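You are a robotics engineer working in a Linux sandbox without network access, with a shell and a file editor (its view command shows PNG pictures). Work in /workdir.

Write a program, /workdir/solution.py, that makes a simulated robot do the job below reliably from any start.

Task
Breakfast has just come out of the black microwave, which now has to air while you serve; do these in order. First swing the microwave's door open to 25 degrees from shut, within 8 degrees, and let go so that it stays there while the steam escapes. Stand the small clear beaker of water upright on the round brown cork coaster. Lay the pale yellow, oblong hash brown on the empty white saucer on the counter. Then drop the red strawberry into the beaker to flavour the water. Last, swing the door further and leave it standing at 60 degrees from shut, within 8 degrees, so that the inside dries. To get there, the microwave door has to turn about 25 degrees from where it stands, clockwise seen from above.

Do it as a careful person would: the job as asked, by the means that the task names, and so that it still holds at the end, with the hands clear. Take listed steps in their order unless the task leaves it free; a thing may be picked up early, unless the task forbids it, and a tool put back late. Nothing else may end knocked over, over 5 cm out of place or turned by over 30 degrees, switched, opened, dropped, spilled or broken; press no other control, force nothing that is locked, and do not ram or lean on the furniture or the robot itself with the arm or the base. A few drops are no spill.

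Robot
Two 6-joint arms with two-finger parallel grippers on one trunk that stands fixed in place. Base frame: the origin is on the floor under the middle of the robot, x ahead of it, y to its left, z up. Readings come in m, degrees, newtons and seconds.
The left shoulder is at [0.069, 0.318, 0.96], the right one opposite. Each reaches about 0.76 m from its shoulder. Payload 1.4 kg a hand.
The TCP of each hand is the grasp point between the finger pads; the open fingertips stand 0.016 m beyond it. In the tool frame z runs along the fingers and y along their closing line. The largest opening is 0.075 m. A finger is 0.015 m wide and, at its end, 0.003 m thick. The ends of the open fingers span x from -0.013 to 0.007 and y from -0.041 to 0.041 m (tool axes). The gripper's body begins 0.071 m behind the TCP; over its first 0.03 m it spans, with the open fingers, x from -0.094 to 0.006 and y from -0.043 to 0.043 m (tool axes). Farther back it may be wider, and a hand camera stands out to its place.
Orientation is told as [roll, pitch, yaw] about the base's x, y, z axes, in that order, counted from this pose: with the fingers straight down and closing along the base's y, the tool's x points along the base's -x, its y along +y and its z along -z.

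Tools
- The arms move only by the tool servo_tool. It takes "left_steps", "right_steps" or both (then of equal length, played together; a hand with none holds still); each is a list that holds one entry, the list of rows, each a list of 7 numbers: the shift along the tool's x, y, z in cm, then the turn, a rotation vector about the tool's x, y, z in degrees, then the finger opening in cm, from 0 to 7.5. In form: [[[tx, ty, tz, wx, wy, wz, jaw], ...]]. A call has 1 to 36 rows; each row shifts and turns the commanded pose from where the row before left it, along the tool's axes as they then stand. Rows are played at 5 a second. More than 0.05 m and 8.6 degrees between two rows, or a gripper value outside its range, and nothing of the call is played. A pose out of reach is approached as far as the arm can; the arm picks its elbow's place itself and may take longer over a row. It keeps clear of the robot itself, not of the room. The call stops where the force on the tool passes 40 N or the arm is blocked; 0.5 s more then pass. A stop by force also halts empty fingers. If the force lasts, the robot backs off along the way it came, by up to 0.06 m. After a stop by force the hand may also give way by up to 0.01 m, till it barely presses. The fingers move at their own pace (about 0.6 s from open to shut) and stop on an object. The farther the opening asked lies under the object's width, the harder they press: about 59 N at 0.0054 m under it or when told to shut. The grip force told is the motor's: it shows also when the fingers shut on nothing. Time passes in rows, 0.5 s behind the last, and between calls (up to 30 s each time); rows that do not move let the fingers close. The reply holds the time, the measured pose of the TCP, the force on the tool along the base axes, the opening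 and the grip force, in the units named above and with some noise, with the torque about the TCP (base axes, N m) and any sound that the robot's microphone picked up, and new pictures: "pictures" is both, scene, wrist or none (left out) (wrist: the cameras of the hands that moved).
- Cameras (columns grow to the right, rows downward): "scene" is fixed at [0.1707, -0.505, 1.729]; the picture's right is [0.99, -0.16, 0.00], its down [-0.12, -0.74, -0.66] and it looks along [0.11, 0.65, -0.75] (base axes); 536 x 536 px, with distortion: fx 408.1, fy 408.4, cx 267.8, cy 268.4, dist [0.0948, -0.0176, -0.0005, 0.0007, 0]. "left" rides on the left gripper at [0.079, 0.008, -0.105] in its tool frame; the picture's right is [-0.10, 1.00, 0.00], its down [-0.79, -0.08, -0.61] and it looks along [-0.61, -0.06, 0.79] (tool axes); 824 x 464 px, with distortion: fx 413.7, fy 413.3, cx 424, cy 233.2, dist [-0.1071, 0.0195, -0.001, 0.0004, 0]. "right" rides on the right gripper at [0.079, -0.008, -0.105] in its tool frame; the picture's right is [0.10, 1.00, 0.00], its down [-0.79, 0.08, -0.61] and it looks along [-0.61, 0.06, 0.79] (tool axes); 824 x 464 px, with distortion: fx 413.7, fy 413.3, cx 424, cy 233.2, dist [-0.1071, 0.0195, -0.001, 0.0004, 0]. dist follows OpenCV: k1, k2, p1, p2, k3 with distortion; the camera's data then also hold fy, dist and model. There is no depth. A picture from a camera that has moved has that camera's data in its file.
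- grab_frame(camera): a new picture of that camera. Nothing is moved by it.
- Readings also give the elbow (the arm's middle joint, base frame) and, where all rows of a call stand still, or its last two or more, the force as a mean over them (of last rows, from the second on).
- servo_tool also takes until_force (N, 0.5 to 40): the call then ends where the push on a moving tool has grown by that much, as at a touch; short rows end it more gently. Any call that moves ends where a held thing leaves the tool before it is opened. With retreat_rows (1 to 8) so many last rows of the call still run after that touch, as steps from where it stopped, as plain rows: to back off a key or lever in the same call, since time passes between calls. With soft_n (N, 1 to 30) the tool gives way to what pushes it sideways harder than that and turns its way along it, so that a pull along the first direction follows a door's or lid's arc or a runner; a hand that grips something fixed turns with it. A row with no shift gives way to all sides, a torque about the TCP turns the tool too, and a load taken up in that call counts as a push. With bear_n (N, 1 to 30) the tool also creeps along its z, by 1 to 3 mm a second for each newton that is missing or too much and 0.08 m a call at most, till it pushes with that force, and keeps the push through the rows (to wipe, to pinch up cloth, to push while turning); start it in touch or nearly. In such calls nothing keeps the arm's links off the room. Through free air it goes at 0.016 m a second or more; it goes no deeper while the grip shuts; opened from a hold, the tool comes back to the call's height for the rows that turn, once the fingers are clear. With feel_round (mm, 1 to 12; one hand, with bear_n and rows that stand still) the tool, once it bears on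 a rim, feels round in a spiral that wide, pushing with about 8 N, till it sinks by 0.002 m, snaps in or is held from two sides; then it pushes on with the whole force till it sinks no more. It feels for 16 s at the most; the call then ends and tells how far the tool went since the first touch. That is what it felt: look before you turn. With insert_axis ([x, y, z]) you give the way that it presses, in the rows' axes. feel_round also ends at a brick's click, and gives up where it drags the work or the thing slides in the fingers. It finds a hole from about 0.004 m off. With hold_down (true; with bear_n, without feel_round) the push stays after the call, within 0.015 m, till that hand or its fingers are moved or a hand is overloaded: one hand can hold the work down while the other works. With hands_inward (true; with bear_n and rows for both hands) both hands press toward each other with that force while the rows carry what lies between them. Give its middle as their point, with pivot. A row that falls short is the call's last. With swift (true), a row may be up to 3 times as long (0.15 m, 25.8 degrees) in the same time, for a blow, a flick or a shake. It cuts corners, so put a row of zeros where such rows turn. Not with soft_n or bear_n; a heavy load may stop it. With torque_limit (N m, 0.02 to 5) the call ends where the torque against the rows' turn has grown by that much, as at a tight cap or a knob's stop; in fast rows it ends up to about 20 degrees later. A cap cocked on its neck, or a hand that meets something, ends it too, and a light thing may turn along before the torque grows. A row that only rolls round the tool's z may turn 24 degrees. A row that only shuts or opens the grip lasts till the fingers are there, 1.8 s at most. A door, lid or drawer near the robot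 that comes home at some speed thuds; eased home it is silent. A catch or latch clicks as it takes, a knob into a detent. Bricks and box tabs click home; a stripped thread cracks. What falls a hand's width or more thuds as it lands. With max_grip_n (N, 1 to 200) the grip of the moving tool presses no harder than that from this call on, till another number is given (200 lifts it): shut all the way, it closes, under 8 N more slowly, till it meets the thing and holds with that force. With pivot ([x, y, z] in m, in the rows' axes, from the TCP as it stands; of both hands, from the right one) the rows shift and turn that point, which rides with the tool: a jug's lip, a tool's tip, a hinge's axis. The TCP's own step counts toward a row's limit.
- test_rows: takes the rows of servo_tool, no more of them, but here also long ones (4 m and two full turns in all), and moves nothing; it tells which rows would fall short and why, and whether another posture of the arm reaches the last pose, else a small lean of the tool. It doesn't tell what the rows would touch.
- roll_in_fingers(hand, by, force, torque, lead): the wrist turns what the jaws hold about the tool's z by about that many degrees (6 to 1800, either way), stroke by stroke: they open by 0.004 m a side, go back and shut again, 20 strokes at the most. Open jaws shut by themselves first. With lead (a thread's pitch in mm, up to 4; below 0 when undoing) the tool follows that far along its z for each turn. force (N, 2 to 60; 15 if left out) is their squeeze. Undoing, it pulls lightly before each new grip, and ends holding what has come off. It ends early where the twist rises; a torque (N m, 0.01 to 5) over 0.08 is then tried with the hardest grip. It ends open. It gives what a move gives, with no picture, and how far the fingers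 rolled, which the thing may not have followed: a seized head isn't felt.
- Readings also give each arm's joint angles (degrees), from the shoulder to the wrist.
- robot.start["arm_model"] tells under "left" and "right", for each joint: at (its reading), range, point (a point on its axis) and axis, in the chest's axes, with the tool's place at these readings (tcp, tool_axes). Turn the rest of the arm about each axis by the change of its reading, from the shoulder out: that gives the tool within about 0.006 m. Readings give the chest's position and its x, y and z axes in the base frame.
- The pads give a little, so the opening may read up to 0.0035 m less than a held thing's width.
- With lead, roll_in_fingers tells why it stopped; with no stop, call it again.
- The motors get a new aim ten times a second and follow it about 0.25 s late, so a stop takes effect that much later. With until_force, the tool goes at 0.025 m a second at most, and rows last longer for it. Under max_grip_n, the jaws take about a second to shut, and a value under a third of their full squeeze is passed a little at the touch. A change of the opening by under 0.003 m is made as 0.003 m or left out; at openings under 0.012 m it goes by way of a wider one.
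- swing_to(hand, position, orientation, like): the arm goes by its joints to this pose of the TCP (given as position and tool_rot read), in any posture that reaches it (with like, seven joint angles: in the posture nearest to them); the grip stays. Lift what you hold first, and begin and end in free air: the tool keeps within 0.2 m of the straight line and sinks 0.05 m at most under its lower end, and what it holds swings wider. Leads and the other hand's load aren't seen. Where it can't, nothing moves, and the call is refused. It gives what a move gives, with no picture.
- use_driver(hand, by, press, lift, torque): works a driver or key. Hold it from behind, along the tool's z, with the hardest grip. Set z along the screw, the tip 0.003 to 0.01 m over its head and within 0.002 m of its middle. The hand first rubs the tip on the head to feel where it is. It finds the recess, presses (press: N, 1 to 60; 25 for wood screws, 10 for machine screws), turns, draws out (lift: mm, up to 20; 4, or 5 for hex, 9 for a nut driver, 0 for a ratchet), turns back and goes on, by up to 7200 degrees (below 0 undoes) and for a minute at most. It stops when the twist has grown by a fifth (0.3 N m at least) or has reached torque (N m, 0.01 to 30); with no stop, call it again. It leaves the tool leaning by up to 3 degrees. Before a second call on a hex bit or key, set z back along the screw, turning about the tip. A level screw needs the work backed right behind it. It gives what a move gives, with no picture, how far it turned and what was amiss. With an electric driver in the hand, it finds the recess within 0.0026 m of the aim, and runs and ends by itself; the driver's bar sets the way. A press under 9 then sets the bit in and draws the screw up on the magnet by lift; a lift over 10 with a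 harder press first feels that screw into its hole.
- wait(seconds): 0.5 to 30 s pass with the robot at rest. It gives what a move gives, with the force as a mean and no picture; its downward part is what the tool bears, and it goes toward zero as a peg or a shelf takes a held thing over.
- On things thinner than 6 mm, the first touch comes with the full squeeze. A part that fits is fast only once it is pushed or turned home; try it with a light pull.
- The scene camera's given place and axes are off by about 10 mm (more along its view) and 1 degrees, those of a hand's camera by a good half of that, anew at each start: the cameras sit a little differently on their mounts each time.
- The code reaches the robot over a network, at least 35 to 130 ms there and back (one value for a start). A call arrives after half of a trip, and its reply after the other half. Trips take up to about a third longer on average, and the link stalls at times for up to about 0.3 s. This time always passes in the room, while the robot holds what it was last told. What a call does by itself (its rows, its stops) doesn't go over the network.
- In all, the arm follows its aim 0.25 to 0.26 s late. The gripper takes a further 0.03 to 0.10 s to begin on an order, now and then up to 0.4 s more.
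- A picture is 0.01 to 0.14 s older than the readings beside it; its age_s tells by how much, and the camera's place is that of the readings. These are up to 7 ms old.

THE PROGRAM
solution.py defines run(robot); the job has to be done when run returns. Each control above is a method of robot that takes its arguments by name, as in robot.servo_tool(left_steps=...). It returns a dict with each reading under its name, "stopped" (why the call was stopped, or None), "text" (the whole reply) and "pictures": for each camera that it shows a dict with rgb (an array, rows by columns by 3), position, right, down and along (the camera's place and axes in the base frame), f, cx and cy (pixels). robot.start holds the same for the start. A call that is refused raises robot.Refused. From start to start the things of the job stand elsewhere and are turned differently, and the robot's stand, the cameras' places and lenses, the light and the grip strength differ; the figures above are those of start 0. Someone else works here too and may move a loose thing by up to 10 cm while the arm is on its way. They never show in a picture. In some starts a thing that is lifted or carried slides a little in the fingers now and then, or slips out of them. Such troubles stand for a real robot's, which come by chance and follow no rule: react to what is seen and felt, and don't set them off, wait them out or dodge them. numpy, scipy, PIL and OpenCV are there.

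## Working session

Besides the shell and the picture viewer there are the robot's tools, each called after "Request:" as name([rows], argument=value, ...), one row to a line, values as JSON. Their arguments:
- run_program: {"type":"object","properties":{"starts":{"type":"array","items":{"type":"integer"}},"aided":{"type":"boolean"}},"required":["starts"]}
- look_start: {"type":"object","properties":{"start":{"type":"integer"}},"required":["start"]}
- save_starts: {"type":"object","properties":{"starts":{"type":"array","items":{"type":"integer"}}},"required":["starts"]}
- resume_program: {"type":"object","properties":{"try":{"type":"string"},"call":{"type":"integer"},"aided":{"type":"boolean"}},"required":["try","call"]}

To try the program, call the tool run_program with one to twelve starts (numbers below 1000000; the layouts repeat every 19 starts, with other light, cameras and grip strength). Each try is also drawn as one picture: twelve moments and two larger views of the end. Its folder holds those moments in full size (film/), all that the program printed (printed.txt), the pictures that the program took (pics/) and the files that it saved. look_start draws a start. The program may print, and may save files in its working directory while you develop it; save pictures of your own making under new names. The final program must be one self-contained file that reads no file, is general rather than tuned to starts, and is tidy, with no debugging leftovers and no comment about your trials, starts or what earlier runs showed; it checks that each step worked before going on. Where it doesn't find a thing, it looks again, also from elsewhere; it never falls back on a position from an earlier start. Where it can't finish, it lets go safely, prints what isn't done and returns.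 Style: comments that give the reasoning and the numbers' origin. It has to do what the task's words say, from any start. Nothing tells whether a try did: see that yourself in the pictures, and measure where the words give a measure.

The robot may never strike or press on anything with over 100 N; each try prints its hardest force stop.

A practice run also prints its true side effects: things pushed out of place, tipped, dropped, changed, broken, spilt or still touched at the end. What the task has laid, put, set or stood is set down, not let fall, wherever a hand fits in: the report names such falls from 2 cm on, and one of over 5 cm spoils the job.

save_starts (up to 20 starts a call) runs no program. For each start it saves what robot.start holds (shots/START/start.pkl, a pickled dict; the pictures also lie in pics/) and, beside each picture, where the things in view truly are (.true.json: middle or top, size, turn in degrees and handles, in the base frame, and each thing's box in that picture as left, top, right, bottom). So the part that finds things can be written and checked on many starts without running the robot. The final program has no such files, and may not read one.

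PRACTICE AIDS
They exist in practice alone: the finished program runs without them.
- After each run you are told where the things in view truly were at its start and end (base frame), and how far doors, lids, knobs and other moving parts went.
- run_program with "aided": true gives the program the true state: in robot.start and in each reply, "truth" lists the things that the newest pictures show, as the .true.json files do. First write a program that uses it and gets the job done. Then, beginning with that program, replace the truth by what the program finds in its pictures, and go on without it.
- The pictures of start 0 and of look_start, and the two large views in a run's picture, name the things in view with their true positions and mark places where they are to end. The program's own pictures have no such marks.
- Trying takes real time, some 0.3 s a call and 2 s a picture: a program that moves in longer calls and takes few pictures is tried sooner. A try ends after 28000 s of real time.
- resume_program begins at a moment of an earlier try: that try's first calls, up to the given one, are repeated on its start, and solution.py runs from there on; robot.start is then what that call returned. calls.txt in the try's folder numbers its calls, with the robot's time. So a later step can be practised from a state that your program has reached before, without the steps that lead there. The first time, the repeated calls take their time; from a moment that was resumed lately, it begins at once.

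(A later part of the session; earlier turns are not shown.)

View /workdir/runs/041_start13311/film.png

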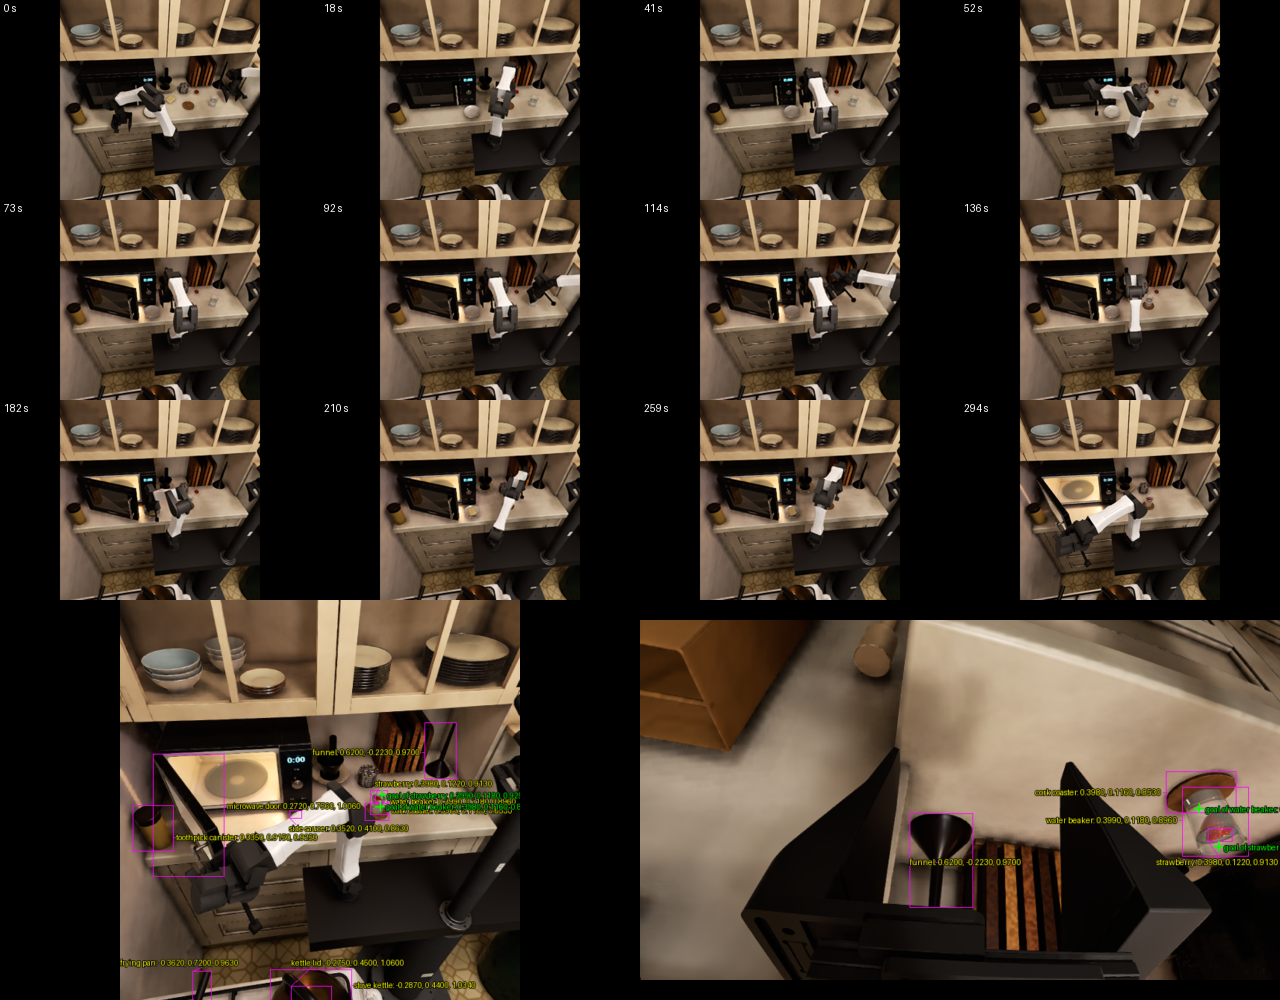

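View /workdir/v/b.png

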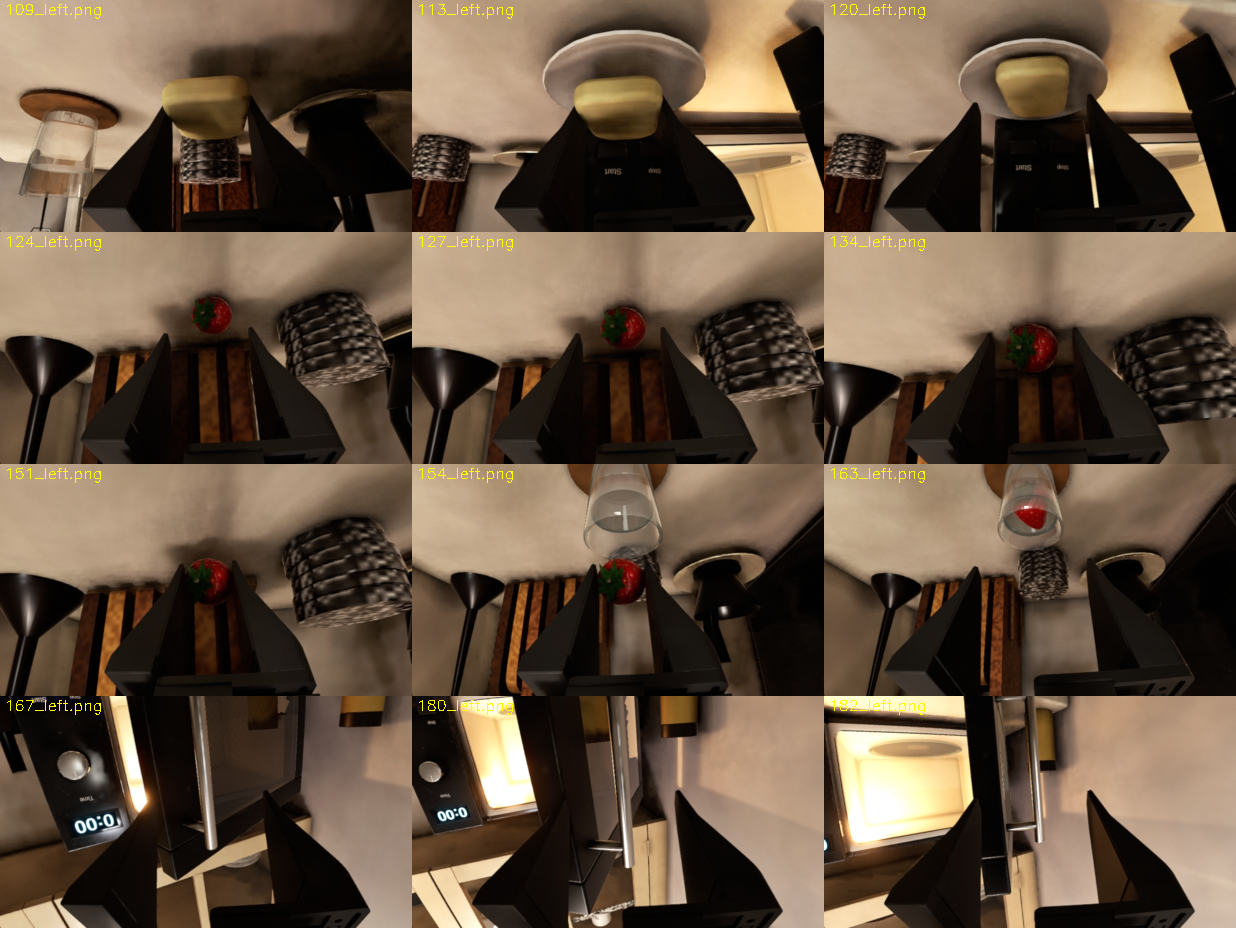

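Request:
run_program(starts=[13316,13317,13318,15203,15207,15209,15211,15216])

```text
start 13316: the program ran to its end; ended at 273 s after 144 calls; force stops 0; side effects: none; picture: runs/042_start13316/film.png
truly, at the start (base frame, m): microwave door middle [0.443, 0.626, 1.006], turned to 0.0 degrees (shut 0.0, open 100.0); water beaker middle [0.41, -0.052, 0.89], turned 53.0 degrees; cork coaster middle [0.308, 0.123, 0.853], turned -86.0 degrees; hash brown middle [0.41, 0.172, 0.858], turned -8.0 degrees; side saucer middle [0.37, 0.303, 0.863], turned 96.0 degrees; strawberry middle [0.338, 0.015, 0.865], turned 82.0 degrees; funnel middle [0.548, -0.273, 0.97], turned -90.0 degrees; microwave time dial middle [0.418, 0.377, 1.012], turned to 0.0 degrees (shut 0.0, open 330.0); microwave stop button middle [0.427, 0.399, 0.901], slid to -0.0 (shut 0.0, open 0.002); microwave start button middle [0.427, 0.355, 0.901], slid to -0.0 (shut 0.0, open 0.002); serving board middle [0.626, -0.184, 0.97], turned -90.0 degrees; serving board middle [0.626, -0.152, 0.963], turned -90.0 degrees; board rack middle [0.626, -0.104, 0.915], turned -90.0 degrees; serving board middle [0.626, -0.12, 0.985], turned -90.0 degrees; toothpick canister middle [0.335, 0.865, 0.925], turned -90.0 degrees; serving board middle [0.626, -0.088, 0.968], turned -90.0 degrees
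truly, at the end (base frame, m): microwave door middle [0.268, 0.712, 1.006], turned to 60.9 degrees (shut 0.0, open 100.0); water beaker middle [0.307, 0.124, 0.896], turned 63.0 degrees; cork coaster middle [0.308, 0.123, 0.853], turned -86.0 degrees; hash brown middle [0.37, 0.306, 0.873], turned 32.0 degrees; side saucer middle [0.37, 0.303, 0.863], turned 96.0 degrees; strawberry middle [0.313, 0.122, 0.913], turned 78.0 degrees; funnel middle [0.548, -0.273, 0.97], turned -90.0 degrees; toothpick canister middle [0.335, 0.865, 0.925], turned -90.0 degrees; utensil holder middle [0.383, -0.548, 1.237], turned -90.0 degrees; serving board middle [0.626, -0.184, 0.97], turned -90.0 degrees; serving board middle [0.626, -0.152, 0.963], turned -90.0 degrees; serving board middle [0.626, -0.12, 0.985], turned -90.0 degrees; kettle lid middle [-0.275, 0.4, 1.06], turned -90.0 degrees; stove kettle middle [-0.287, 0.39, 1.034], turned -140.0 degrees; serving board middle [0.626, -0.088, 0.968], turned -90.0 degrees; stone coaster middle [0.504, 0.065, 0.91], turned -90.0 degrees
truly, parts that move: microwave door turns from 0 (shut) to 100 (open) degrees: 0 at the start, 0 to 60.9 on the way, 60.9 at the end; microwave time dial turns from 0 (shut) to 330 (open) degrees: 0 at the start, 0 to 0 on the way, 0 at the end; microwave stop button slides from 0 (shut) to 2 (open) mm: -0 at the start, -0 to -0 on the way, -0 at the end; microwave start button slides from 0 (shut) to 2 (open) mm: -0 at the start, -0 to -0 on the way, -0 at the end; microwave turntable turns from 0 (shut) to 90 (open) degrees: 0 at the start, 0 to 0 on the way, 0 at the end

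start 13317: the program ran to its end; ended at 250 s after 151 calls; force stops 0; side effects: none; picture: runs/042_start13317/film.png
truly, at the start (base frame, m): microwave door middle [0.493, 0.676, 1.006], turned to 0.0 degrees (shut 0.0, open 100.0); water beaker middle [0.468, -0.108, 0.89], turned -140.0 degrees; cork coaster middle [0.373, 0.129, 0.853], turned -93.0 degrees; hash brown middle [0.492, 0.23, 0.858], turned -90.0 degrees; side saucer middle [0.368, 0.268, 0.863], turned -178.0 degrees; strawberry middle [0.472, 0.037, 0.865], turned 149.0 degrees; funnel middle [0.61, -0.223, 0.97], turned -90.0 degrees; serving board middle [0.687, -0.134, 0.97], turned -90.0 degrees; serving board middle [0.687, -0.102, 0.963], turned -90.0 degrees; board rack middle [0.687, -0.054, 0.915], turned -90.0 degrees; microwave stop button middle [0.477, 0.449, 0.901], slid to -0.0 (shut 0.0, open 0.002); toothpick canister middle [0.385, 0.915, 0.925], turned -90.0 degrees; serving board middle [0.687, -0.07, 0.985], turned -90.0 degrees; serving board middle [0.687, -0.038, 0.968], turned -90.0 degrees; microwave start button middle [0.477, 0.404, 0.901], slid to -0.0 (shut 0.0, open 0.002); microwave time dial middle [0.468, 0.427, 1.012], turned to 0.0 degrees (shut 0.0, open 330.0)
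truly, at the end (base frame, m): microwave door middle [0.32, 0.76, 1.006], turned to 60.1 degrees (shut 0.0, open 100.0); water beaker middle [0.377, 0.133, 0.896], turned -140.0 degrees; cork coaster middle [0.373, 0.129, 0.853], turned -93.0 degrees; hash brown middle [0.367, 0.267, 0.873], turned -110.0 degrees; side saucer middle [0.368, 0.268, 0.863], turned -178.0 degrees; strawberry middle [0.384, 0.137, 0.913], turned 143.0 degrees; toothpick canister middle [0.385, 0.915, 0.925], turned -90.0 degrees; funnel middle [0.61, -0.223, 0.97], turned -90.0 degrees; kettle lid middle [-0.225, 0.45, 1.06], turned -90.0 degrees; stove kettle middle [-0.237, 0.44, 1.034], turned -140.0 degrees
truly, parts that move: microwave door turns from 0 (shut) to 100 (open) degrees: 0 at the start, 0 to 60.1 on the way, 60.1 at the end; microwave stop button slides from 0 (shut) to 2 (open) mm: -0 at the start, -0 to -0 on the way, -0 at the end; microwave start button slides from 0 (shut) to 2 (open) mm: -0 at the start, -0 to -0 on the way, -0 at the end; microwave time dial turns from 0 (shut) to 330 (open) degrees: 0 at the start, 0 to 0 on the way, 0 at the end; microwave turntable turns from 0 (shut) to 90 (open) degrees: 0 at the start, 0 to 0 on the way, 0 at the end

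start 13318: the program ran to its end; ended at 338 s after 165 calls; force stops 0; side effects: none; picture: runs/042_start13318/film.png
truly, at the start (base frame, m): microwave door middle [0.493, 0.676, 1.006], turned to 0.0 degrees (shut 0.0, open 100.0); water beaker middle [0.432, -0.07, 0.89], turned -71.0 degrees; cork coaster middle [0.376, 0.151, 0.853], turned -97.0 degrees; hash brown middle [0.483, 0.23, 0.858], turned -90.0 degrees; side saucer middle [0.41, 0.374, 0.863], turned 60.0 degrees; strawberry middle [0.36, 0.018, 0.865], turned -11.0 degrees; funnel middle [0.6, -0.223, 0.97], turned -90.0 degrees; serving board middle [0.678, -0.134, 0.97], turned -90.0 degrees; serving board middle [0.678, -0.102, 0.963], turned -90.0 degrees; board rack middle [0.678, -0.054, 0.915], turned -90.0 degrees; microwave stop button middle [0.477, 0.449, 0.901], slid to -0.0 (shut 0.0, open 0.002); serving board middle [0.678, -0.07, 0.985], turned -90.0 degrees; toothpick canister middle [0.385, 0.915, 0.925], turned -90.0 degrees; serving board middle [0.678, -0.038, 0.968], turned -90.0 degrees; microwave start button middle [0.477, 0.404, 0.901], slid to -0.0 (shut 0.0, open 0.002); microwave time dial middle [0.468, 0.427, 1.012], turned to 0.0 degrees (shut 0.0, open 330.0)
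truly, at the end (base frame, m): microwave door middle [0.321, 0.758, 1.006], turned to 59.5 degrees (shut 0.0, open 100.0); water beaker middle [0.374, 0.154, 0.896], turned -71.0 degrees; cork coaster middle [0.376, 0.151, 0.853], turned -97.0 degrees; hash brown middle [0.409, 0.375, 0.873], turned 21.0 degrees; side saucer middle [0.41, 0.374, 0.863], turned 60.0 degrees; strawberry middle [0.372, 0.15, 0.913], turned -28.0 degrees; kettle lid middle [-0.225, 0.45, 1.06], turned -90.0 degrees; stove kettle middle [-0.237, 0.44, 1.034], turned -140.0 degrees; funnel middle [0.6, -0.223, 0.97], turned -90.0 degrees; toothpick canister middle [0.385, 0.915, 0.925], turned -90.0 degrees; frying pan middle [-0.312, 0.72, 0.963], turned -15.0 degrees
truly, parts that move: microwave door turns from 0 (shut) to 100 (open) degrees: 0 at the start, 0 to 59.5 on the way, 59.5 at the end; microwave stop button slides from 0 (shut) to 2 (open) mm: -0 at the start, -0 to -0 on the way, -0 at the end; microwave start button slides from 0 (shut) to 2 (open) mm: -0 at the start, -0 to -0 on the way, -0 at the end; microwave time dial turns from 0 (shut) to 330 (open) degrees: 0 at the start, 0 to 0 on the way, 0 at the end; microwave turntable turns from 0 (shut) to 90 (open) degrees: 0 at the start, 0 to 0 on the way, 0 at the end
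Trouble: the hash brown has been moved
Trouble: the hash brown is not in front of the hand

start 15203: the program ran to its end; ended at 333 s after 167 calls; force stops 0; side effects: none; picture: runs/042_start15203/film.png
truly, at the start (base frame, m): microwave door middle [0.493, 0.626, 1.006], turned to 0.0 degrees (shut 0.0, open 100.0); water beaker middle [0.368, -0.081, 0.89], turned -82.0 degrees; cork coaster middle [0.397, 0.144, 0.853], turned 168.0 degrees; hash brown middle [0.495, 0.19, 0.858], turned -81.0 degrees; side saucer middle [0.405, 0.329, 0.863], turned -3.0 degrees; strawberry middle [0.347, 0.066, 0.865], turned -168.0 degrees; microwave start button middle [0.477, 0.355, 0.901], slid to -0.0 (shut 0.0, open 0.002); microwave stop button middle [0.477, 0.399, 0.901], slid to -0.0 (shut 0.0, open 0.002); microwave time dial middle [0.468, 0.377, 1.012], turned to 0.0 degrees (shut 0.0, open 330.0); funnel middle [0.633, -0.287, 0.97], turned -90.0 degrees; saucer middle [0.65, 0.206, 0.863], turned -80.0 degrees; stone coaster middle [0.588, 0.053, 0.888], turned -90.0 degrees; stone coaster middle [0.588, 0.053, 0.877], turned -90.0 degrees; stone coaster middle [0.589, 0.051, 0.899], turned -90.0 degrees; stone coaster middle [0.588, 0.051, 0.91], turned -90.0 degrees; stone coaster middle [0.589, 0.05, 0.866], turned -90.0 degrees
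truly, at the end (base frame, m): microwave door middle [0.32, 0.71, 1.006], turned to 60.0 degrees (shut 0.0, open 100.0); water beaker middle [0.398, 0.144, 0.896], turned -82.0 degrees; cork coaster middle [0.397, 0.144, 0.853], turned 168.0 degrees; hash brown middle [0.403, 0.327, 0.872], turned -52.0 degrees; side saucer middle [0.405, 0.329, 0.863], turned -3.0 degrees; strawberry middle [0.402, 0.14, 0.913], turned -132.0 degrees; toothpick canister middle [0.385, 0.865, 0.925], turned -90.0 degrees; kettle lid middle [-0.225, 0.4, 1.06], turned -90.0 degrees; funnel middle [0.633, -0.287, 0.97], turned -90.0 degrees; stove kettle middle [-0.237, 0.39, 1.034], turned -140.0 degrees
truly, parts that move: microwave door turns from 0 (shut) to 100 (open) degrees: 0 at the start, 0 to 60 on the way, 60 at the end; microwave start button slides from 0 (shut) to 2 (open) mm: -0 at the start, -0 to -0 on the way, -0 at the end; microwave stop button slides from 0 (shut) to 2 (open) mm: -0 at the start, -0 to -0 on the way, -0 at the end; microwave time dial turns from 0 (shut) to 330 (open) degrees: 0 at the start, 0 to 0 on the way, 0 at the end; microwave turntable turns from 0 (shut) to 90 (open) degrees: 0 at the start, 0 to 0 on the way, 0 at the end
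Trouble: the hash brown is not in front of the hand

start 15207: the program ran to its end; ended at 285 s after 145 calls; force stops 0; side effects: none; picture: runs/042_start15207/film.png
truly, at the start (base frame, m): microwave door middle [0.493, 0.626, 1.006], turned to 0.0 degrees (shut 0.0, open 100.0); water beaker middle [0.473, -0.03, 0.89], turned 78.0 degrees; cork coaster middle [0.376, 0.162, 0.853], turned -179.0 degrees; hash brown middle [0.513, 0.189, 0.858], turned 85.0 degrees; side saucer middle [0.395, 0.318, 0.863], turned -108.0 degrees; strawberry middle [0.505, 0.082, 0.865], turned 34.0 degrees; microwave start button middle [0.477, 0.355, 0.901], slid to -0.0 (shut 0.0, open 0.002); microwave stop button middle [0.477, 0.399, 0.901], slid to -0.0 (shut 0.0, open 0.002); microwave time dial middle [0.468, 0.377, 1.012], turned to 0.0 degrees (shut 0.0, open 330.0); funnel middle [0.658, -0.273, 0.97], turned -90.0 degrees; saucer middle [0.675, 0.22, 0.863], turned -80.0 degrees; stone coaster middle [0.614, 0.067, 0.888], turned -90.0 degrees; stone coaster middle [0.614, 0.067, 0.877], turned -90.0 degrees; stone coaster middle [0.614, 0.065, 0.91], turned -90.0 degrees; stone coaster middle [0.615, 0.065, 0.899], turned -90.0 degrees; stone coaster middle [0.615, 0.064, 0.866], turned -90.0 degrees
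truly, at the end (base frame, m): microwave door middle [0.318, 0.712, 1.006], turned to 60.8 degrees (shut 0.0, open 100.0); water beaker middle [0.376, 0.165, 0.896], turned 78.0 degrees; cork coaster middle [0.376, 0.162, 0.853], turned -179.0 degrees; hash brown middle [0.394, 0.318, 0.873], turned 24.0 degrees; side saucer middle [0.395, 0.318, 0.863], turned -108.0 degrees; strawberry middle [0.373, 0.158, 0.904], turned 45.0 degrees; kettle lid middle [-0.225, 0.4, 1.06], turned -90.0 degrees; stove kettle middle [-0.237, 0.39, 1.034], turned -140.0 degrees; toothpick canister middle [0.385, 0.865, 0.925], turned -90.0 degrees; frying pan middle [-0.312, 0.67, 0.963], turned -15.0 degrees
truly, parts that move: microwave door turns from 0 (shut) to 100 (open) degrees: 0 at the start, 0 to 60.8 on the way, 60.8 at the end; microwave start button slides from 0 (shut) to 2 (open) mm: -0 at the start, -0 to -0 on the way, -0 at the end; microwave stop button slides from 0 (shut) to 2 (open) mm: -0 at the start, -0 to -0 on the way, -0 at the end; microwave time dial turns from 0 (shut) to 330 (open) degrees: 0 at the start, 0 to 0 on the way, 0 at the end; microwave turntable turns from 0 (shut) to 90 (open) degrees: 0 at the start, 0 to 0 on the way, 0 at the end

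start 15209: the program ran to its end; ended at 280 s after 151 calls; force stops 0; side effects: none; picture: runs/042_start15209/film.png
truly, at the start (base frame, m): microwave door middle [0.493, 0.626, 1.006], turned to 0.0 degrees (shut 0.0, open 100.0); water beaker middle [0.42, -0.089, 0.89], turned 129.0 degrees; cork coaster middle [0.377, 0.081, 0.853], turned -86.0 degrees; hash brown middle [0.547, 0.18, 0.858], turned -90.0 degrees; side saucer middle [0.402, 0.267, 0.863], turned 55.0 degrees; strawberry middle [0.427, 0.002, 0.865], turned -29.0 degrees; toothpick canister middle [0.385, 0.865, 0.925], turned -90.0 degrees; microwave stop button middle [0.477, 0.399, 0.901], slid to -0.0 (shut 0.0, open 0.002); funnel middle [0.665, -0.273, 0.97], turned -90.0 degrees; jute shopping bag middle [0.414, -0.68, 0.805], turned -90.0 degrees; utensil holder middle [0.433, -0.548, 1.237], turned -90.0 degrees
truly, at the end (base frame, m): microwave door middle [0.319, 0.711, 1.006], turned to 60.4 degrees (shut 0.0, open 100.0); water beaker middle [0.376, 0.081, 0.896], turned 129.0 degrees; cork coaster middle [0.377, 0.081, 0.853], turned -86.0 degrees; hash brown middle [0.403, 0.266, 0.873], turned -130.0 degrees; side saucer middle [0.402, 0.267, 0.863], turned 55.0 degrees; strawberry middle [0.38, 0.088, 0.904], turned -57.0 degrees; microwave time dial middle [0.468, 0.377, 1.012], turned to 0.0 degrees (shut 0.0, open 330.0); utensil holder middle [0.433, -0.548, 1.237], turned -90.0 degrees; kettle lid middle [-0.225, 0.4, 1.06], turned -90.0 degrees; teaspoon middle [0.423, -0.543, 1.245], turned 77.0 degrees; stove kettle middle [-0.237, 0.39, 1.034], turned -140.0 degrees; toothpick canister middle [0.385, 0.865, 0.925], turned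 -90.0 degrees; microwave stop button middle [0.477, 0.399, 0.901], slid to -0.0 (shut 0.0, open 0.002); table fork middle [0.445, -0.537, 1.263], turned 92.0 degrees; microwave start button middle [0.477, 0.355, 0.901], slid to -0.0 (shut 0.0, open 0.002)
truly, parts that move: microwave door turns from 0 (shut) to 100 (open) degrees: 0 at the start, 0 to 60.4 on the way, 60.4 at the end; microwave stop button slides from 0 (shut) to 2 (open) mm: -0 at the start, -0 to -0 on the way, -0 at the end; microwave start button slides from 0 (shut) to 2 (open) mm: -0 at the start, -0 to -0 on the way, -0 at the end; microwave time dial turns from 0 (shut) to 330 (open) degrees: 0 at the start, 0 to 0 on the way, 0 at the end; microwave turntable turns from 0 (shut) to 90 (open) degrees: 0 at the start, 0 to 0 on the way, 0 at the end

start 15211: the program ran to its end; ended at 280 s after 155 calls; force stops 0; side effects: none; picture: runs/042_start15211/film.png
truly, at the start (base frame, m): microwave door middle [0.443, 0.676, 1.006], turned to 0.0 degrees (shut 0.0, open 100.0); water beaker middle [0.38, -0.07, 0.89], turned 35.0 degrees; cork coaster middle [0.398, 0.116, 0.853], turned -27.0 degrees; hash brown middle [0.48, 0.245, 0.858], turned -49.0 degrees; side saucer middle [0.352, 0.41, 0.863], turned -56.0 degrees; strawberry middle [0.546, 0.009, 0.865], turned -151.0 degrees; funnel middle [0.62, -0.223, 0.97], turned -90.0 degrees; microwave stop button middle [0.427, 0.449, 0.901], slid to -0.0 (shut 0.0, open 0.002); microwave start button middle [0.427, 0.404, 0.901], slid to -0.0 (shut 0.0, open 0.002); serving board middle [0.698, -0.134, 0.97], turned -90.0 degrees; toothpick canister middle [0.335, 0.915, 0.925], turned -90.0 degrees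; serving board middle [0.698, -0.102, 0.963], turned -90.0 degrees; board rack middle [0.698, -0.054, 0.915], turned -90.0 degrees; serving board middle [0.698, -0.07, 0.985], turned -90.0 degrees; serving board middle [0.698, -0.038, 0.968], turned -90.0 degrees; stone coaster middle [0.577, 0.114, 0.866], turned -90.0 degrees
truly, at the end (base frame, m): microwave door middle [0.272, 0.757, 1.006], turned to 59.1 degrees (shut 0.0, open 100.0); water beaker middle [0.399, 0.118, 0.896], turned 35.0 degrees; cork coaster middle [0.398, 0.116, 0.853], turned -27.0 degrees; hash brown middle [0.352, 0.41, 0.873], turned 11.0 degrees; side saucer middle [0.352, 0.41, 0.863], turned -56.0 degrees; strawberry middle [0.394, 0.121, 0.904], turned -129.0 degrees; utensil holder middle [0.383, -0.498, 1.237], turned -90.0 degrees; teaspoon middle [0.373, -0.493, 1.245], turned 77.0 degrees; kettle lid middle [-0.275, 0.45, 1.06], turned -90.0 degrees; table fork middle [0.395, -0.487, 1.263], turned 92.0 degrees; stove kettle middle [-0.287, 0.44, 1.034], turned -140.0 degrees; dessert spoon middle [0.384, -0.51, 1.261], turned -99.0 degrees; funnel middle [0.62, -0.223, 0.97], turned -90.0 degrees; toothpick canister middle [0.335, 0.915, 0.925], turned -90.0 degrees; utensil holder middle [0.383, -0.616, 1.26], turned -90.0 degrees; frying pan middle [-0.362, 0.72, 0.963], turned -15.0 degrees
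truly, parts that move: microwave door turns from 0 (shut) to 100 (open) degrees: 0 at the start, 0 to 59.1 on the way, 59.1 at the end; microwave stop button slides from 0 (shut) to 2 (open) mm: -0 at the start, -0 to -0 on the way, -0 at the end; microwave start button slides from 0 (shut) to 2 (open) mm: -0 at the start, -0 to -0 on the way, -0 at the end; microwave turntable turns from 0 (shut) to 90 (open) degrees: 0 at the start, 0 to 0 on the way, 0 at the end; microwave time dial turns from 0 (shut) to 330 (open) degrees: 0 at the start, 0 to 0 on the way, 0 at the end
Trouble: the hash brown has been moved

start 15216: the program ran to its end; ended at 269 s after 139 calls; force stops 0; side effects: none; picture: runs/042_start15216/film.png
truly, at the start (base frame, m): microwave door middle [0.443, 0.626, 1.006], turned to 0.0 degrees (shut 0.0, open 100.0); water beaker middle [0.41, -0.052, 0.89], turned 53.0 degrees; cork coaster middle [0.308, 0.123, 0.853], turned -86.0 degrees; hash brown middle [0.41, 0.172, 0.858], turned -8.0 degrees; side saucer middle [0.37, 0.303, 0.863], turned 96.0 degrees; strawberry middle [0.338, 0.015, 0.865], turned 82.0 degrees; funnel middle [0.548, -0.273, 0.97], turned -90.0 degrees; microwave time dial middle [0.418, 0.377, 1.012], turned to 0.0 degrees (shut 0.0, open 330.0); microwave stop button middle [0.427, 0.399, 0.901], slid to -0.0 (shut 0.0, open 0.002); microwave start button middle [0.427, 0.355, 0.901], slid to -0.0 (shut 0.0, open 0.002); serving board middle [0.626, -0.184, 0.97], turned -90.0 degrees; serving board middle [0.626, -0.152, 0.963], turned -90.0 degrees; board rack middle [0.626, -0.104, 0.915], turned -90.0 degrees; serving board middle [0.626, -0.12, 0.985], turned -90.0 degrees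; toothpick canister middle [0.335, 0.865, 0.925], turned -90.0 degrees; serving board middle [0.626, -0.088, 0.968], turned -90.0 degrees
truly, at the end (base frame, m): microwave door middle [0.268, 0.713, 1.006], turned to 61.0 degrees (shut 0.0, open 100.0); water beaker middle [0.309, 0.125, 0.896], turned 61.0 degrees; cork coaster middle [0.308, 0.123, 0.853], turned -86.0 degrees; hash brown middle [0.372, 0.304, 0.873], turned 32.0 degrees; side saucer middle [0.37, 0.303, 0.863], turned 96.0 degrees; strawberry middle [0.313, 0.118, 0.913], turned 56.0 degrees; funnel middle [0.548, -0.273, 0.97], turned -90.0 degrees; toothpick canister middle [0.335, 0.865, 0.925], turned -90.0 degrees; serving board middle [0.626, -0.184, 0.97], turned -90.0 degrees; serving board middle [0.626, -0.152, 0.963], turned -90.0 degrees; serving board middle [0.626, -0.12, 0.985], turned -90.0 degrees; kettle lid middle [-0.275, 0.4, 1.06], turned -90.0 degrees; serving board middle [0.626, -0.088, 0.968], turned -90.0 degrees; stove kettle middle [-0.287, 0.39, 1.034], turned -140.0 degrees; stone coaster middle [0.504, 0.065, 0.91], turned -90.0 degrees; stone coaster middle [0.505, 0.065, 0.899], turned -90.0 degrees
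truly, parts that move: microwave door turns from 0 (shut) to 100 (open) degrees: 0 at the start, 0 to 61.1 on the way, 61 at the end; microwave time dial turns from 0 (shut) to 330 (open) degrees: 0 at the start, 0 to 0 on the way, 0 at the end; microwave stop button slides from 0 (shut) to 2 (open) mm: -0 at the start, -0 to -0 on the way, -0 at the end; microwave start button slides from 0 (shut) to 2 (open) mm: -0 at the start, -0 to -0 on the way, -0 at the end; microwave turntable turns from 0 (shut) to 90 (open) degrees: 0 at the start, 0 to 0 on the way, 0 at the end
```

```bash
cd /workdir; python door_film.py 042; echo; for d in runs/039* runs/041* runs/042*; do [ -s $d/printed.txt ] && echo "$d: $(tr '\n' '|' < $d/printed.txt)"; done; echo; awk '$2>255 && $2<265' runs/041_start13313/calls.txt | head -3
```

```text
042_start13316 0s:0.5 18s:0.5 41s:0.5 61s:24.0 81s:24.5 98s:24.5 113s:24.5 134s:24.5 171s:24.5 202s:24.5 243s:24.5 273s:60.0
042_start13317 0s:0.0 18s:0.0 33s:0.0 51s:0.0 67s:21.0 87s:21.0 106s:14.0 129s:25.5 152s:25.5 188s:14.0 209s:21.0 250s:61.0
042_start13318 0s:0.0 16s:0.0 34s:0.0 59s:0.0 78s:12.5 97s:12.5 121s:12.5 153s:21.0 186s:20.0 245s:14.5 288s:20.0 338s:61.0
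042_start15203 0s:3.0 18s:2.0 41s:2.0 62s:26.0 82s:25.0 103s:25.0 131s:25.0 161s:25.0 191s:25.0 246s:25.5 290s:25.0 333s:61.0
042_start15207 0s:0.0 17s:0.0 40s:0.0 52s:0.0 73s:24.0 93s:24.0 114s:24.0 136s:24.0 172s:24.0 193s:24.0 236s:24.0 285s:61.0
042_start15209 0s:1.0 18s:0.0 40s:0.0 51s:0.0 73s:23.5 89s:23.5 110s:23.5 134s:23.5 164s:23.5 185s:23.5 240s:23.5 280s:60.0
042_start15211 0s:0.0 18s:0.0 33s:0.0 51s:0.0 72s:22.5 92s:22.5 106s:22.5 132s:23.0 177s:22.5 212s:23.0 235s:23.0 280s:59.0
042_start15216 0s:1.5 17s:0.0 32s:0.0 51s:0.0 72s:23.0 90s:23.0 105s:23.0 131s:22.5 173s:22.5 205s:22.5 228s:23.0 269s:61.5

runs/039_start13303: Trouble: this hold leaves too little room, so the hash brown is taken anew|
runs/039_start13305: Trouble: the strawberry has been moved|
runs/039_start13307: Trouble: there is no free way for the right arm|Trouble: the hash brown has been moved|
runs/041_start13313: Trouble: the hash brown is not in front of the hand|
runs/041_start13315: Trouble: this hold leaves too little room, so the hash brown is taken anew|
runs/042_start13318: Trouble: the hash brown has been moved|Trouble: the hash brown is not in front of the hand|
runs/042_start15203: Trouble: the hash brown is not in front of the hand|
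runs/042_start15211: Trouble: the hash brown has been moved|

144 255.9 s servo_tool
145 256.7 s servo_tool
146 258.4 s servo_tool
```

```bash
cd /workdir && awk '$2>205 && $2<213' runs/042_start13317/calls.txt | head -2; awk '$2>284 && $2<292' runs/042_start13318/calls.txt | head -2; cmp solution.py /tmp/solution_final_039.py && printf 'def run(robot):\n    pass\n' > solution.py
```

```text
128 205.7 s servo_tool
129 206.4 s servo_tool
140 285.5 s servo_tool
141 286.3 s servo_tool
```

Request:
resume_program(try="041_start13313", call=145)

```text
start 13313: the program ran to its end; ended at 257 s after 0 calls; force stops 0; side effects: strawberry is still touched; picture: runs/043_start13313/film.png
truly, at the start (base frame, m): microwave door middle [0.493, 0.626, 1.006], turned to 0.0 degrees (shut 0.0, open 100.0); water beaker middle [0.466, -0.064, 0.89], turned 164.0 degrees; cork coaster middle [0.357, 0.0, 0.853], turned 103.0 degrees; hash brown middle [0.541, 0.18, 0.858], turned -90.0 degrees; side saucer middle [0.395, 0.274, 0.863], turned -10.0 degrees; strawberry middle [0.431, 0.094, 0.865], turned -26.0 degrees; microwave start button middle [0.477, 0.355, 0.901], slid to -0.0 (shut 0.0, open 0.002); microwave stop button middle [0.477, 0.399, 0.901], slid to -0.0 (shut 0.0, open 0.002); microwave time dial middle [0.468, 0.377, 1.012], turned to 0.0 degrees (shut 0.0, open 330.0); funnel middle [0.658, -0.273, 0.97], turned -90.0 degrees; saucer middle [0.676, 0.22, 0.863], turned -80.0 degrees; stone coaster middle [0.614, 0.067, 0.888], turned -90.0 degrees; stone coaster middle [0.614, 0.067, 0.877], turned -90.0 degrees; stone coaster middle [0.614, 0.065, 0.91], turned -90.0 degrees; stone coaster middle [0.615, 0.065, 0.899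], turned -90.0 degrees; stone coaster middle [0.615, 0.064, 0.866], turned -90.0 degrees
truly, at the end (base frame, m): microwave door middle [0.411, 0.638, 1.006], turned to 24.8 degrees (shut 0.0, open 100.0); water beaker middle [0.354, -0.001, 0.896], turned 164.0 degrees; cork coaster middle [0.357, 0.0, 0.853], turned 103.0 degrees; hash brown middle [0.396, 0.274, 0.873], turned -60.0 degrees; side saucer middle [0.395, 0.274, 0.863], turned -10.0 degrees; strawberry middle [0.362, -0.003, 0.975], turned -26.0 degrees; stone coaster middle [0.614, 0.065, 0.91], turned -90.0 degrees; stone coaster middle [0.615, 0.065, 0.899], turned -90.0 degrees; stone coaster middle [0.614, 0.067, 0.888], turned -90.0 degrees; stone coaster middle [0.614, 0.067, 0.877], turned -90.0 degrees; stone coaster middle [0.615, 0.064, 0.866], turned -90.0 degrees; stone coaster middle [0.617, 0.064, 0.855], turned -90.0 degrees; serving board middle [0.736, -0.024, 0.987], turned -90.0 degrees; microwave start button middle [0.477, 0.355, 0.901], slid to -0.0 (shut 0.0, open 0.002); serving board middle [0.736, -0.056, 0.961], turned -90.0 degrees; serving board middle [0.736, -0.088, 0.968], turned -90.0 degrees
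truly, parts that move: microwave door turns from 0 (shut) to 100 (open) degrees: 0 at the start, 0 to 24.8 on the way, 24.8 at the end; microwave start button slides from 0 (shut) to 2 (open) mm: -0 at the start, -0 to -0 on the way, -0 at the end; microwave stop button slides from 0 (shut) to 2 (open) mm: -0 at the start, -0 to -0 on the way, -0 at the end; microwave time dial turns from 0 (shut) to 330 (open) degrees: 0 at the start, 0 to 0 on the way, 0 at the end; microwave turntable turns from 0 (shut) to 90 (open) degrees: 0 at the start, 0 to 0 on the way, 0 at the end
```

Request:
resume_program(try="042_start13317", call=129)

```text
start 13317: the program ran to its end; ended at 206 s after 0 calls; force stops 0; side effects: strawberry is still touched; picture: runs/044_start13317/film.png
truly, at the start (base frame, m): microwave door middle [0.493, 0.676, 1.006], turned to 0.0 degrees (shut 0.0, open 100.0); water beaker middle [0.468, -0.108, 0.89], turned -140.0 degrees; cork coaster middle [0.373, 0.129, 0.853], turned -93.0 degrees; hash brown middle [0.492, 0.23, 0.858], turned -90.0 degrees; side saucer middle [0.368, 0.268, 0.863], turned -178.0 degrees; strawberry middle [0.472, 0.037, 0.865], turned 149.0 degrees; funnel middle [0.61, -0.223, 0.97], turned -90.0 degrees; serving board middle [0.687, -0.134, 0.97], turned -90.0 degrees; serving board middle [0.687, -0.102, 0.963], turned -90.0 degrees; board rack middle [0.687, -0.054, 0.915], turned -90.0 degrees; microwave stop button middle [0.477, 0.449, 0.901], slid to -0.0 (shut 0.0, open 0.002); toothpick canister middle [0.385, 0.915, 0.925], turned -90.0 degrees; serving board middle [0.687, -0.07, 0.985], turned -90.0 degrees; serving board middle [0.687, -0.038, 0.968], turned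 -90.0 degrees; microwave start button middle [0.477, 0.404, 0.901], slid to -0.0 (shut 0.0, open 0.002); microwave time dial middle [0.468, 0.427, 1.012], turned to 0.0 degrees (shut 0.0, open 330.0)
truly, at the end (base frame, m): microwave door middle [0.411, 0.688, 1.006], turned to 24.9 degrees (shut 0.0, open 100.0); water beaker middle [0.377, 0.133, 0.896], turned -140.0 degrees; cork coaster middle [0.373, 0.129, 0.853], turned -93.0 degrees; hash brown middle [0.367, 0.267, 0.873], turned -110.0 degrees; side saucer middle [0.368, 0.268, 0.863], turned -178.0 degrees; strawberry middle [0.38, 0.13, 0.975], turned 149.0 degrees; stone coaster middle [0.566, 0.115, 0.91], turned -90.0 degrees; stone coaster middle [0.567, 0.115, 0.899], turned -90.0 degrees; stone coaster middle [0.566, 0.117, 0.888], turned -90.0 degrees; stone coaster middle [0.566, 0.117, 0.877], turned -90.0 degrees; stone coaster middle [0.567, 0.114, 0.866], turned -90.0 degrees; stone coaster middle [0.569, 0.114, 0.855], turned -90.0 degrees; microwave start button middle [0.477, 0.404, 0.901], slid to -0.0 (shut 0.0, open 0.002); microwave time dial middle [0.468, 0.427, 1.012], turned to 0.0 degrees (shut 0.0, open 330.0); coffee dripper middle [0.632, 0.268, 0.946], turned -20.0 degrees; saucer middle [0.627, 0.27, 0.863], turned -80.0 degrees
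truly, parts that move: microwave door turns from 0 (shut) to 100 (open) degrees: 0 at the start, 0 to 24.9 on the way, 24.9 at the end; microwave stop button slides from 0 (shut) to 2 (open) mm: -0 at the start, -0 to -0 on the way, -0 at the end; microwave start button slides from 0 (shut) to 2 (open) mm: -0 at the start, -0 to -0 on the way, -0 at the end; microwave time dial turns from 0 (shut) to 330 (open) degrees: 0 at the start, 0 to 0 on the way, 0 at the end
```

Request:
resume_program(try="042_start13318", call=141)

```text
start 13318: the program ran to its end; ended at 286 s after 0 calls; force stops 0; side effects: strawberry is still touched; picture: runs/045_start13318/film.png
truly, at the start (base frame, m): microwave door middle [0.493, 0.676, 1.006], turned to 0.0 degrees (shut 0.0, open 100.0); water beaker middle [0.432, -0.07, 0.89], turned -71.0 degrees; cork coaster middle [0.376, 0.151, 0.853], turned -97.0 degrees; hash brown middle [0.483, 0.23, 0.858], turned -90.0 degrees; side saucer middle [0.41, 0.374, 0.863], turned 60.0 degrees; strawberry middle [0.36, 0.018, 0.865], turned -11.0 degrees; funnel middle [0.6, -0.223, 0.97], turned -90.0 degrees; serving board middle [0.678, -0.134, 0.97], turned -90.0 degrees; serving board middle [0.678, -0.102, 0.963], turned -90.0 degrees; board rack middle [0.678, -0.054, 0.915], turned -90.0 degrees; microwave stop button middle [0.477, 0.449, 0.901], slid to -0.0 (shut 0.0, open 0.002); serving board middle [0.678, -0.07, 0.985], turned -90.0 degrees; toothpick canister middle [0.385, 0.915, 0.925], turned -90.0 degrees; serving board middle [0.678, -0.038, 0.968], turned -90.0 degrees; microwave start button middle [0.477, 0.404, 0.901], slid to -0.0 (shut 0.0, open 0.002); microwave time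 dial middle [0.468, 0.427, 1.012], turned to 0.0 degrees (shut 0.0, open 330.0)
truly, at the end (base frame, m): microwave door middle [0.411, 0.688, 1.006], turned to 24.8 degrees (shut 0.0, open 100.0); water beaker middle [0.374, 0.154, 0.896], turned -71.0 degrees; cork coaster middle [0.376, 0.151, 0.853], turned -97.0 degrees; hash brown middle [0.409, 0.375, 0.873], turned 21.0 degrees; side saucer middle [0.41, 0.374, 0.863], turned 60.0 degrees; strawberry middle [0.373, 0.148, 0.974], turned -10.0 degrees; stone coaster middle [0.556, 0.115, 0.91], turned -90.0 degrees; stone coaster middle [0.557, 0.115, 0.899], turned -90.0 degrees; stone coaster middle [0.556, 0.117, 0.888], turned -90.0 degrees; stone coaster middle [0.556, 0.117, 0.877], turned -90.0 degrees; stone coaster middle [0.557, 0.114, 0.866], turned -90.0 degrees; stone coaster middle [0.559, 0.114, 0.855], turned -90.0 degrees; microwave start button middle [0.477, 0.404, 0.901], slid to -0.0 (shut 0.0, open 0.002); coffee dripper middle [0.623, 0.268, 0.946], turned -20.0 degrees; microwave time dial middle [0.468, 0.427, 1.012], turned to 0.0 degrees (shut 0.0, open 330.0); saucer middle [0.618, 0.27, 0.863], turned -80.0 degrees
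truly, parts that move: microwave door turns from 0 (shut) to 100 (open) degrees: 0 at the start, 0 to 24.8 on the way, 24.8 at the end; microwave stop button slides from 0 (shut) to 2 (open) mm: -0 at the start, -0 to -0 on the way, -0 at the end; microwave start button slides from 0 (shut) to 2 (open) mm: -0 at the start, -0 to -0 on the way, -0 at the end; microwave time dial turns from 0 (shut) to 330 (open) degrees: 0 at the start, 0 to 0 on the way, 0 at the end
```

```bash
cd /workdir && cp /tmp/solution_final_039.py solution.py && cmp solution.py runs/042_start15216/solution.py && echo restored && python - <<'E'
import cv2,glob,numpy as np
rows=[]
for d,a,b in (('041_start13313',16,24),('042_start13318',16,24),('042_start15203',16,24),('042_start15211',16,24),('039_start13307',22,30),('039_start13305',21,29)):
    F=sorted(glob.glob('runs/%s/pics/*left.png'%d)+glob.glob('runs/%s/pics/*right.png'%d),key=lambda f:f.split('/')[-1])[2:]
    T=[]
    for f in F[a-1:b-1]:
        im=cv2.resize(cv2.imread(f),(247,139),interpolation=cv2.INTER_AREA);cv2.putText(im,d[-5:]+' '+f.split('/')[-1][:5],(4,12),0,.42,(0,255,255),1);T.append(im)
    rows.append(np.hstack(T))
cv2.imwrite('v/b.png',np.vstack(rows))
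E
```

```text
restored
```

View /workdir/v/b.png

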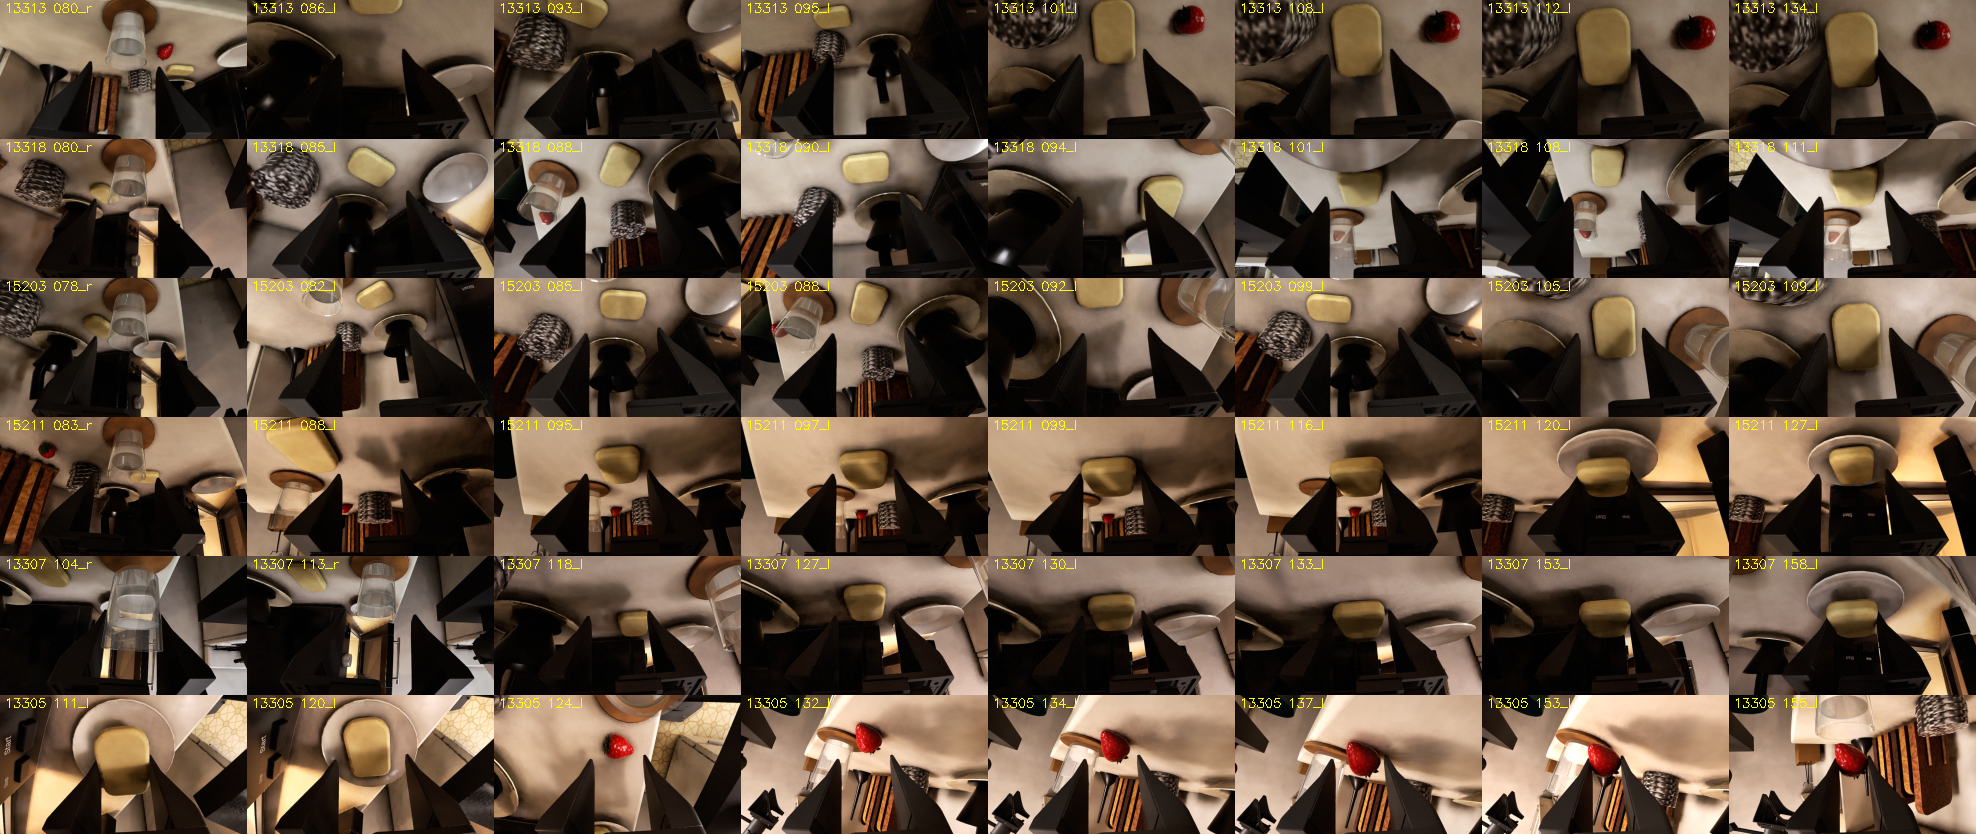

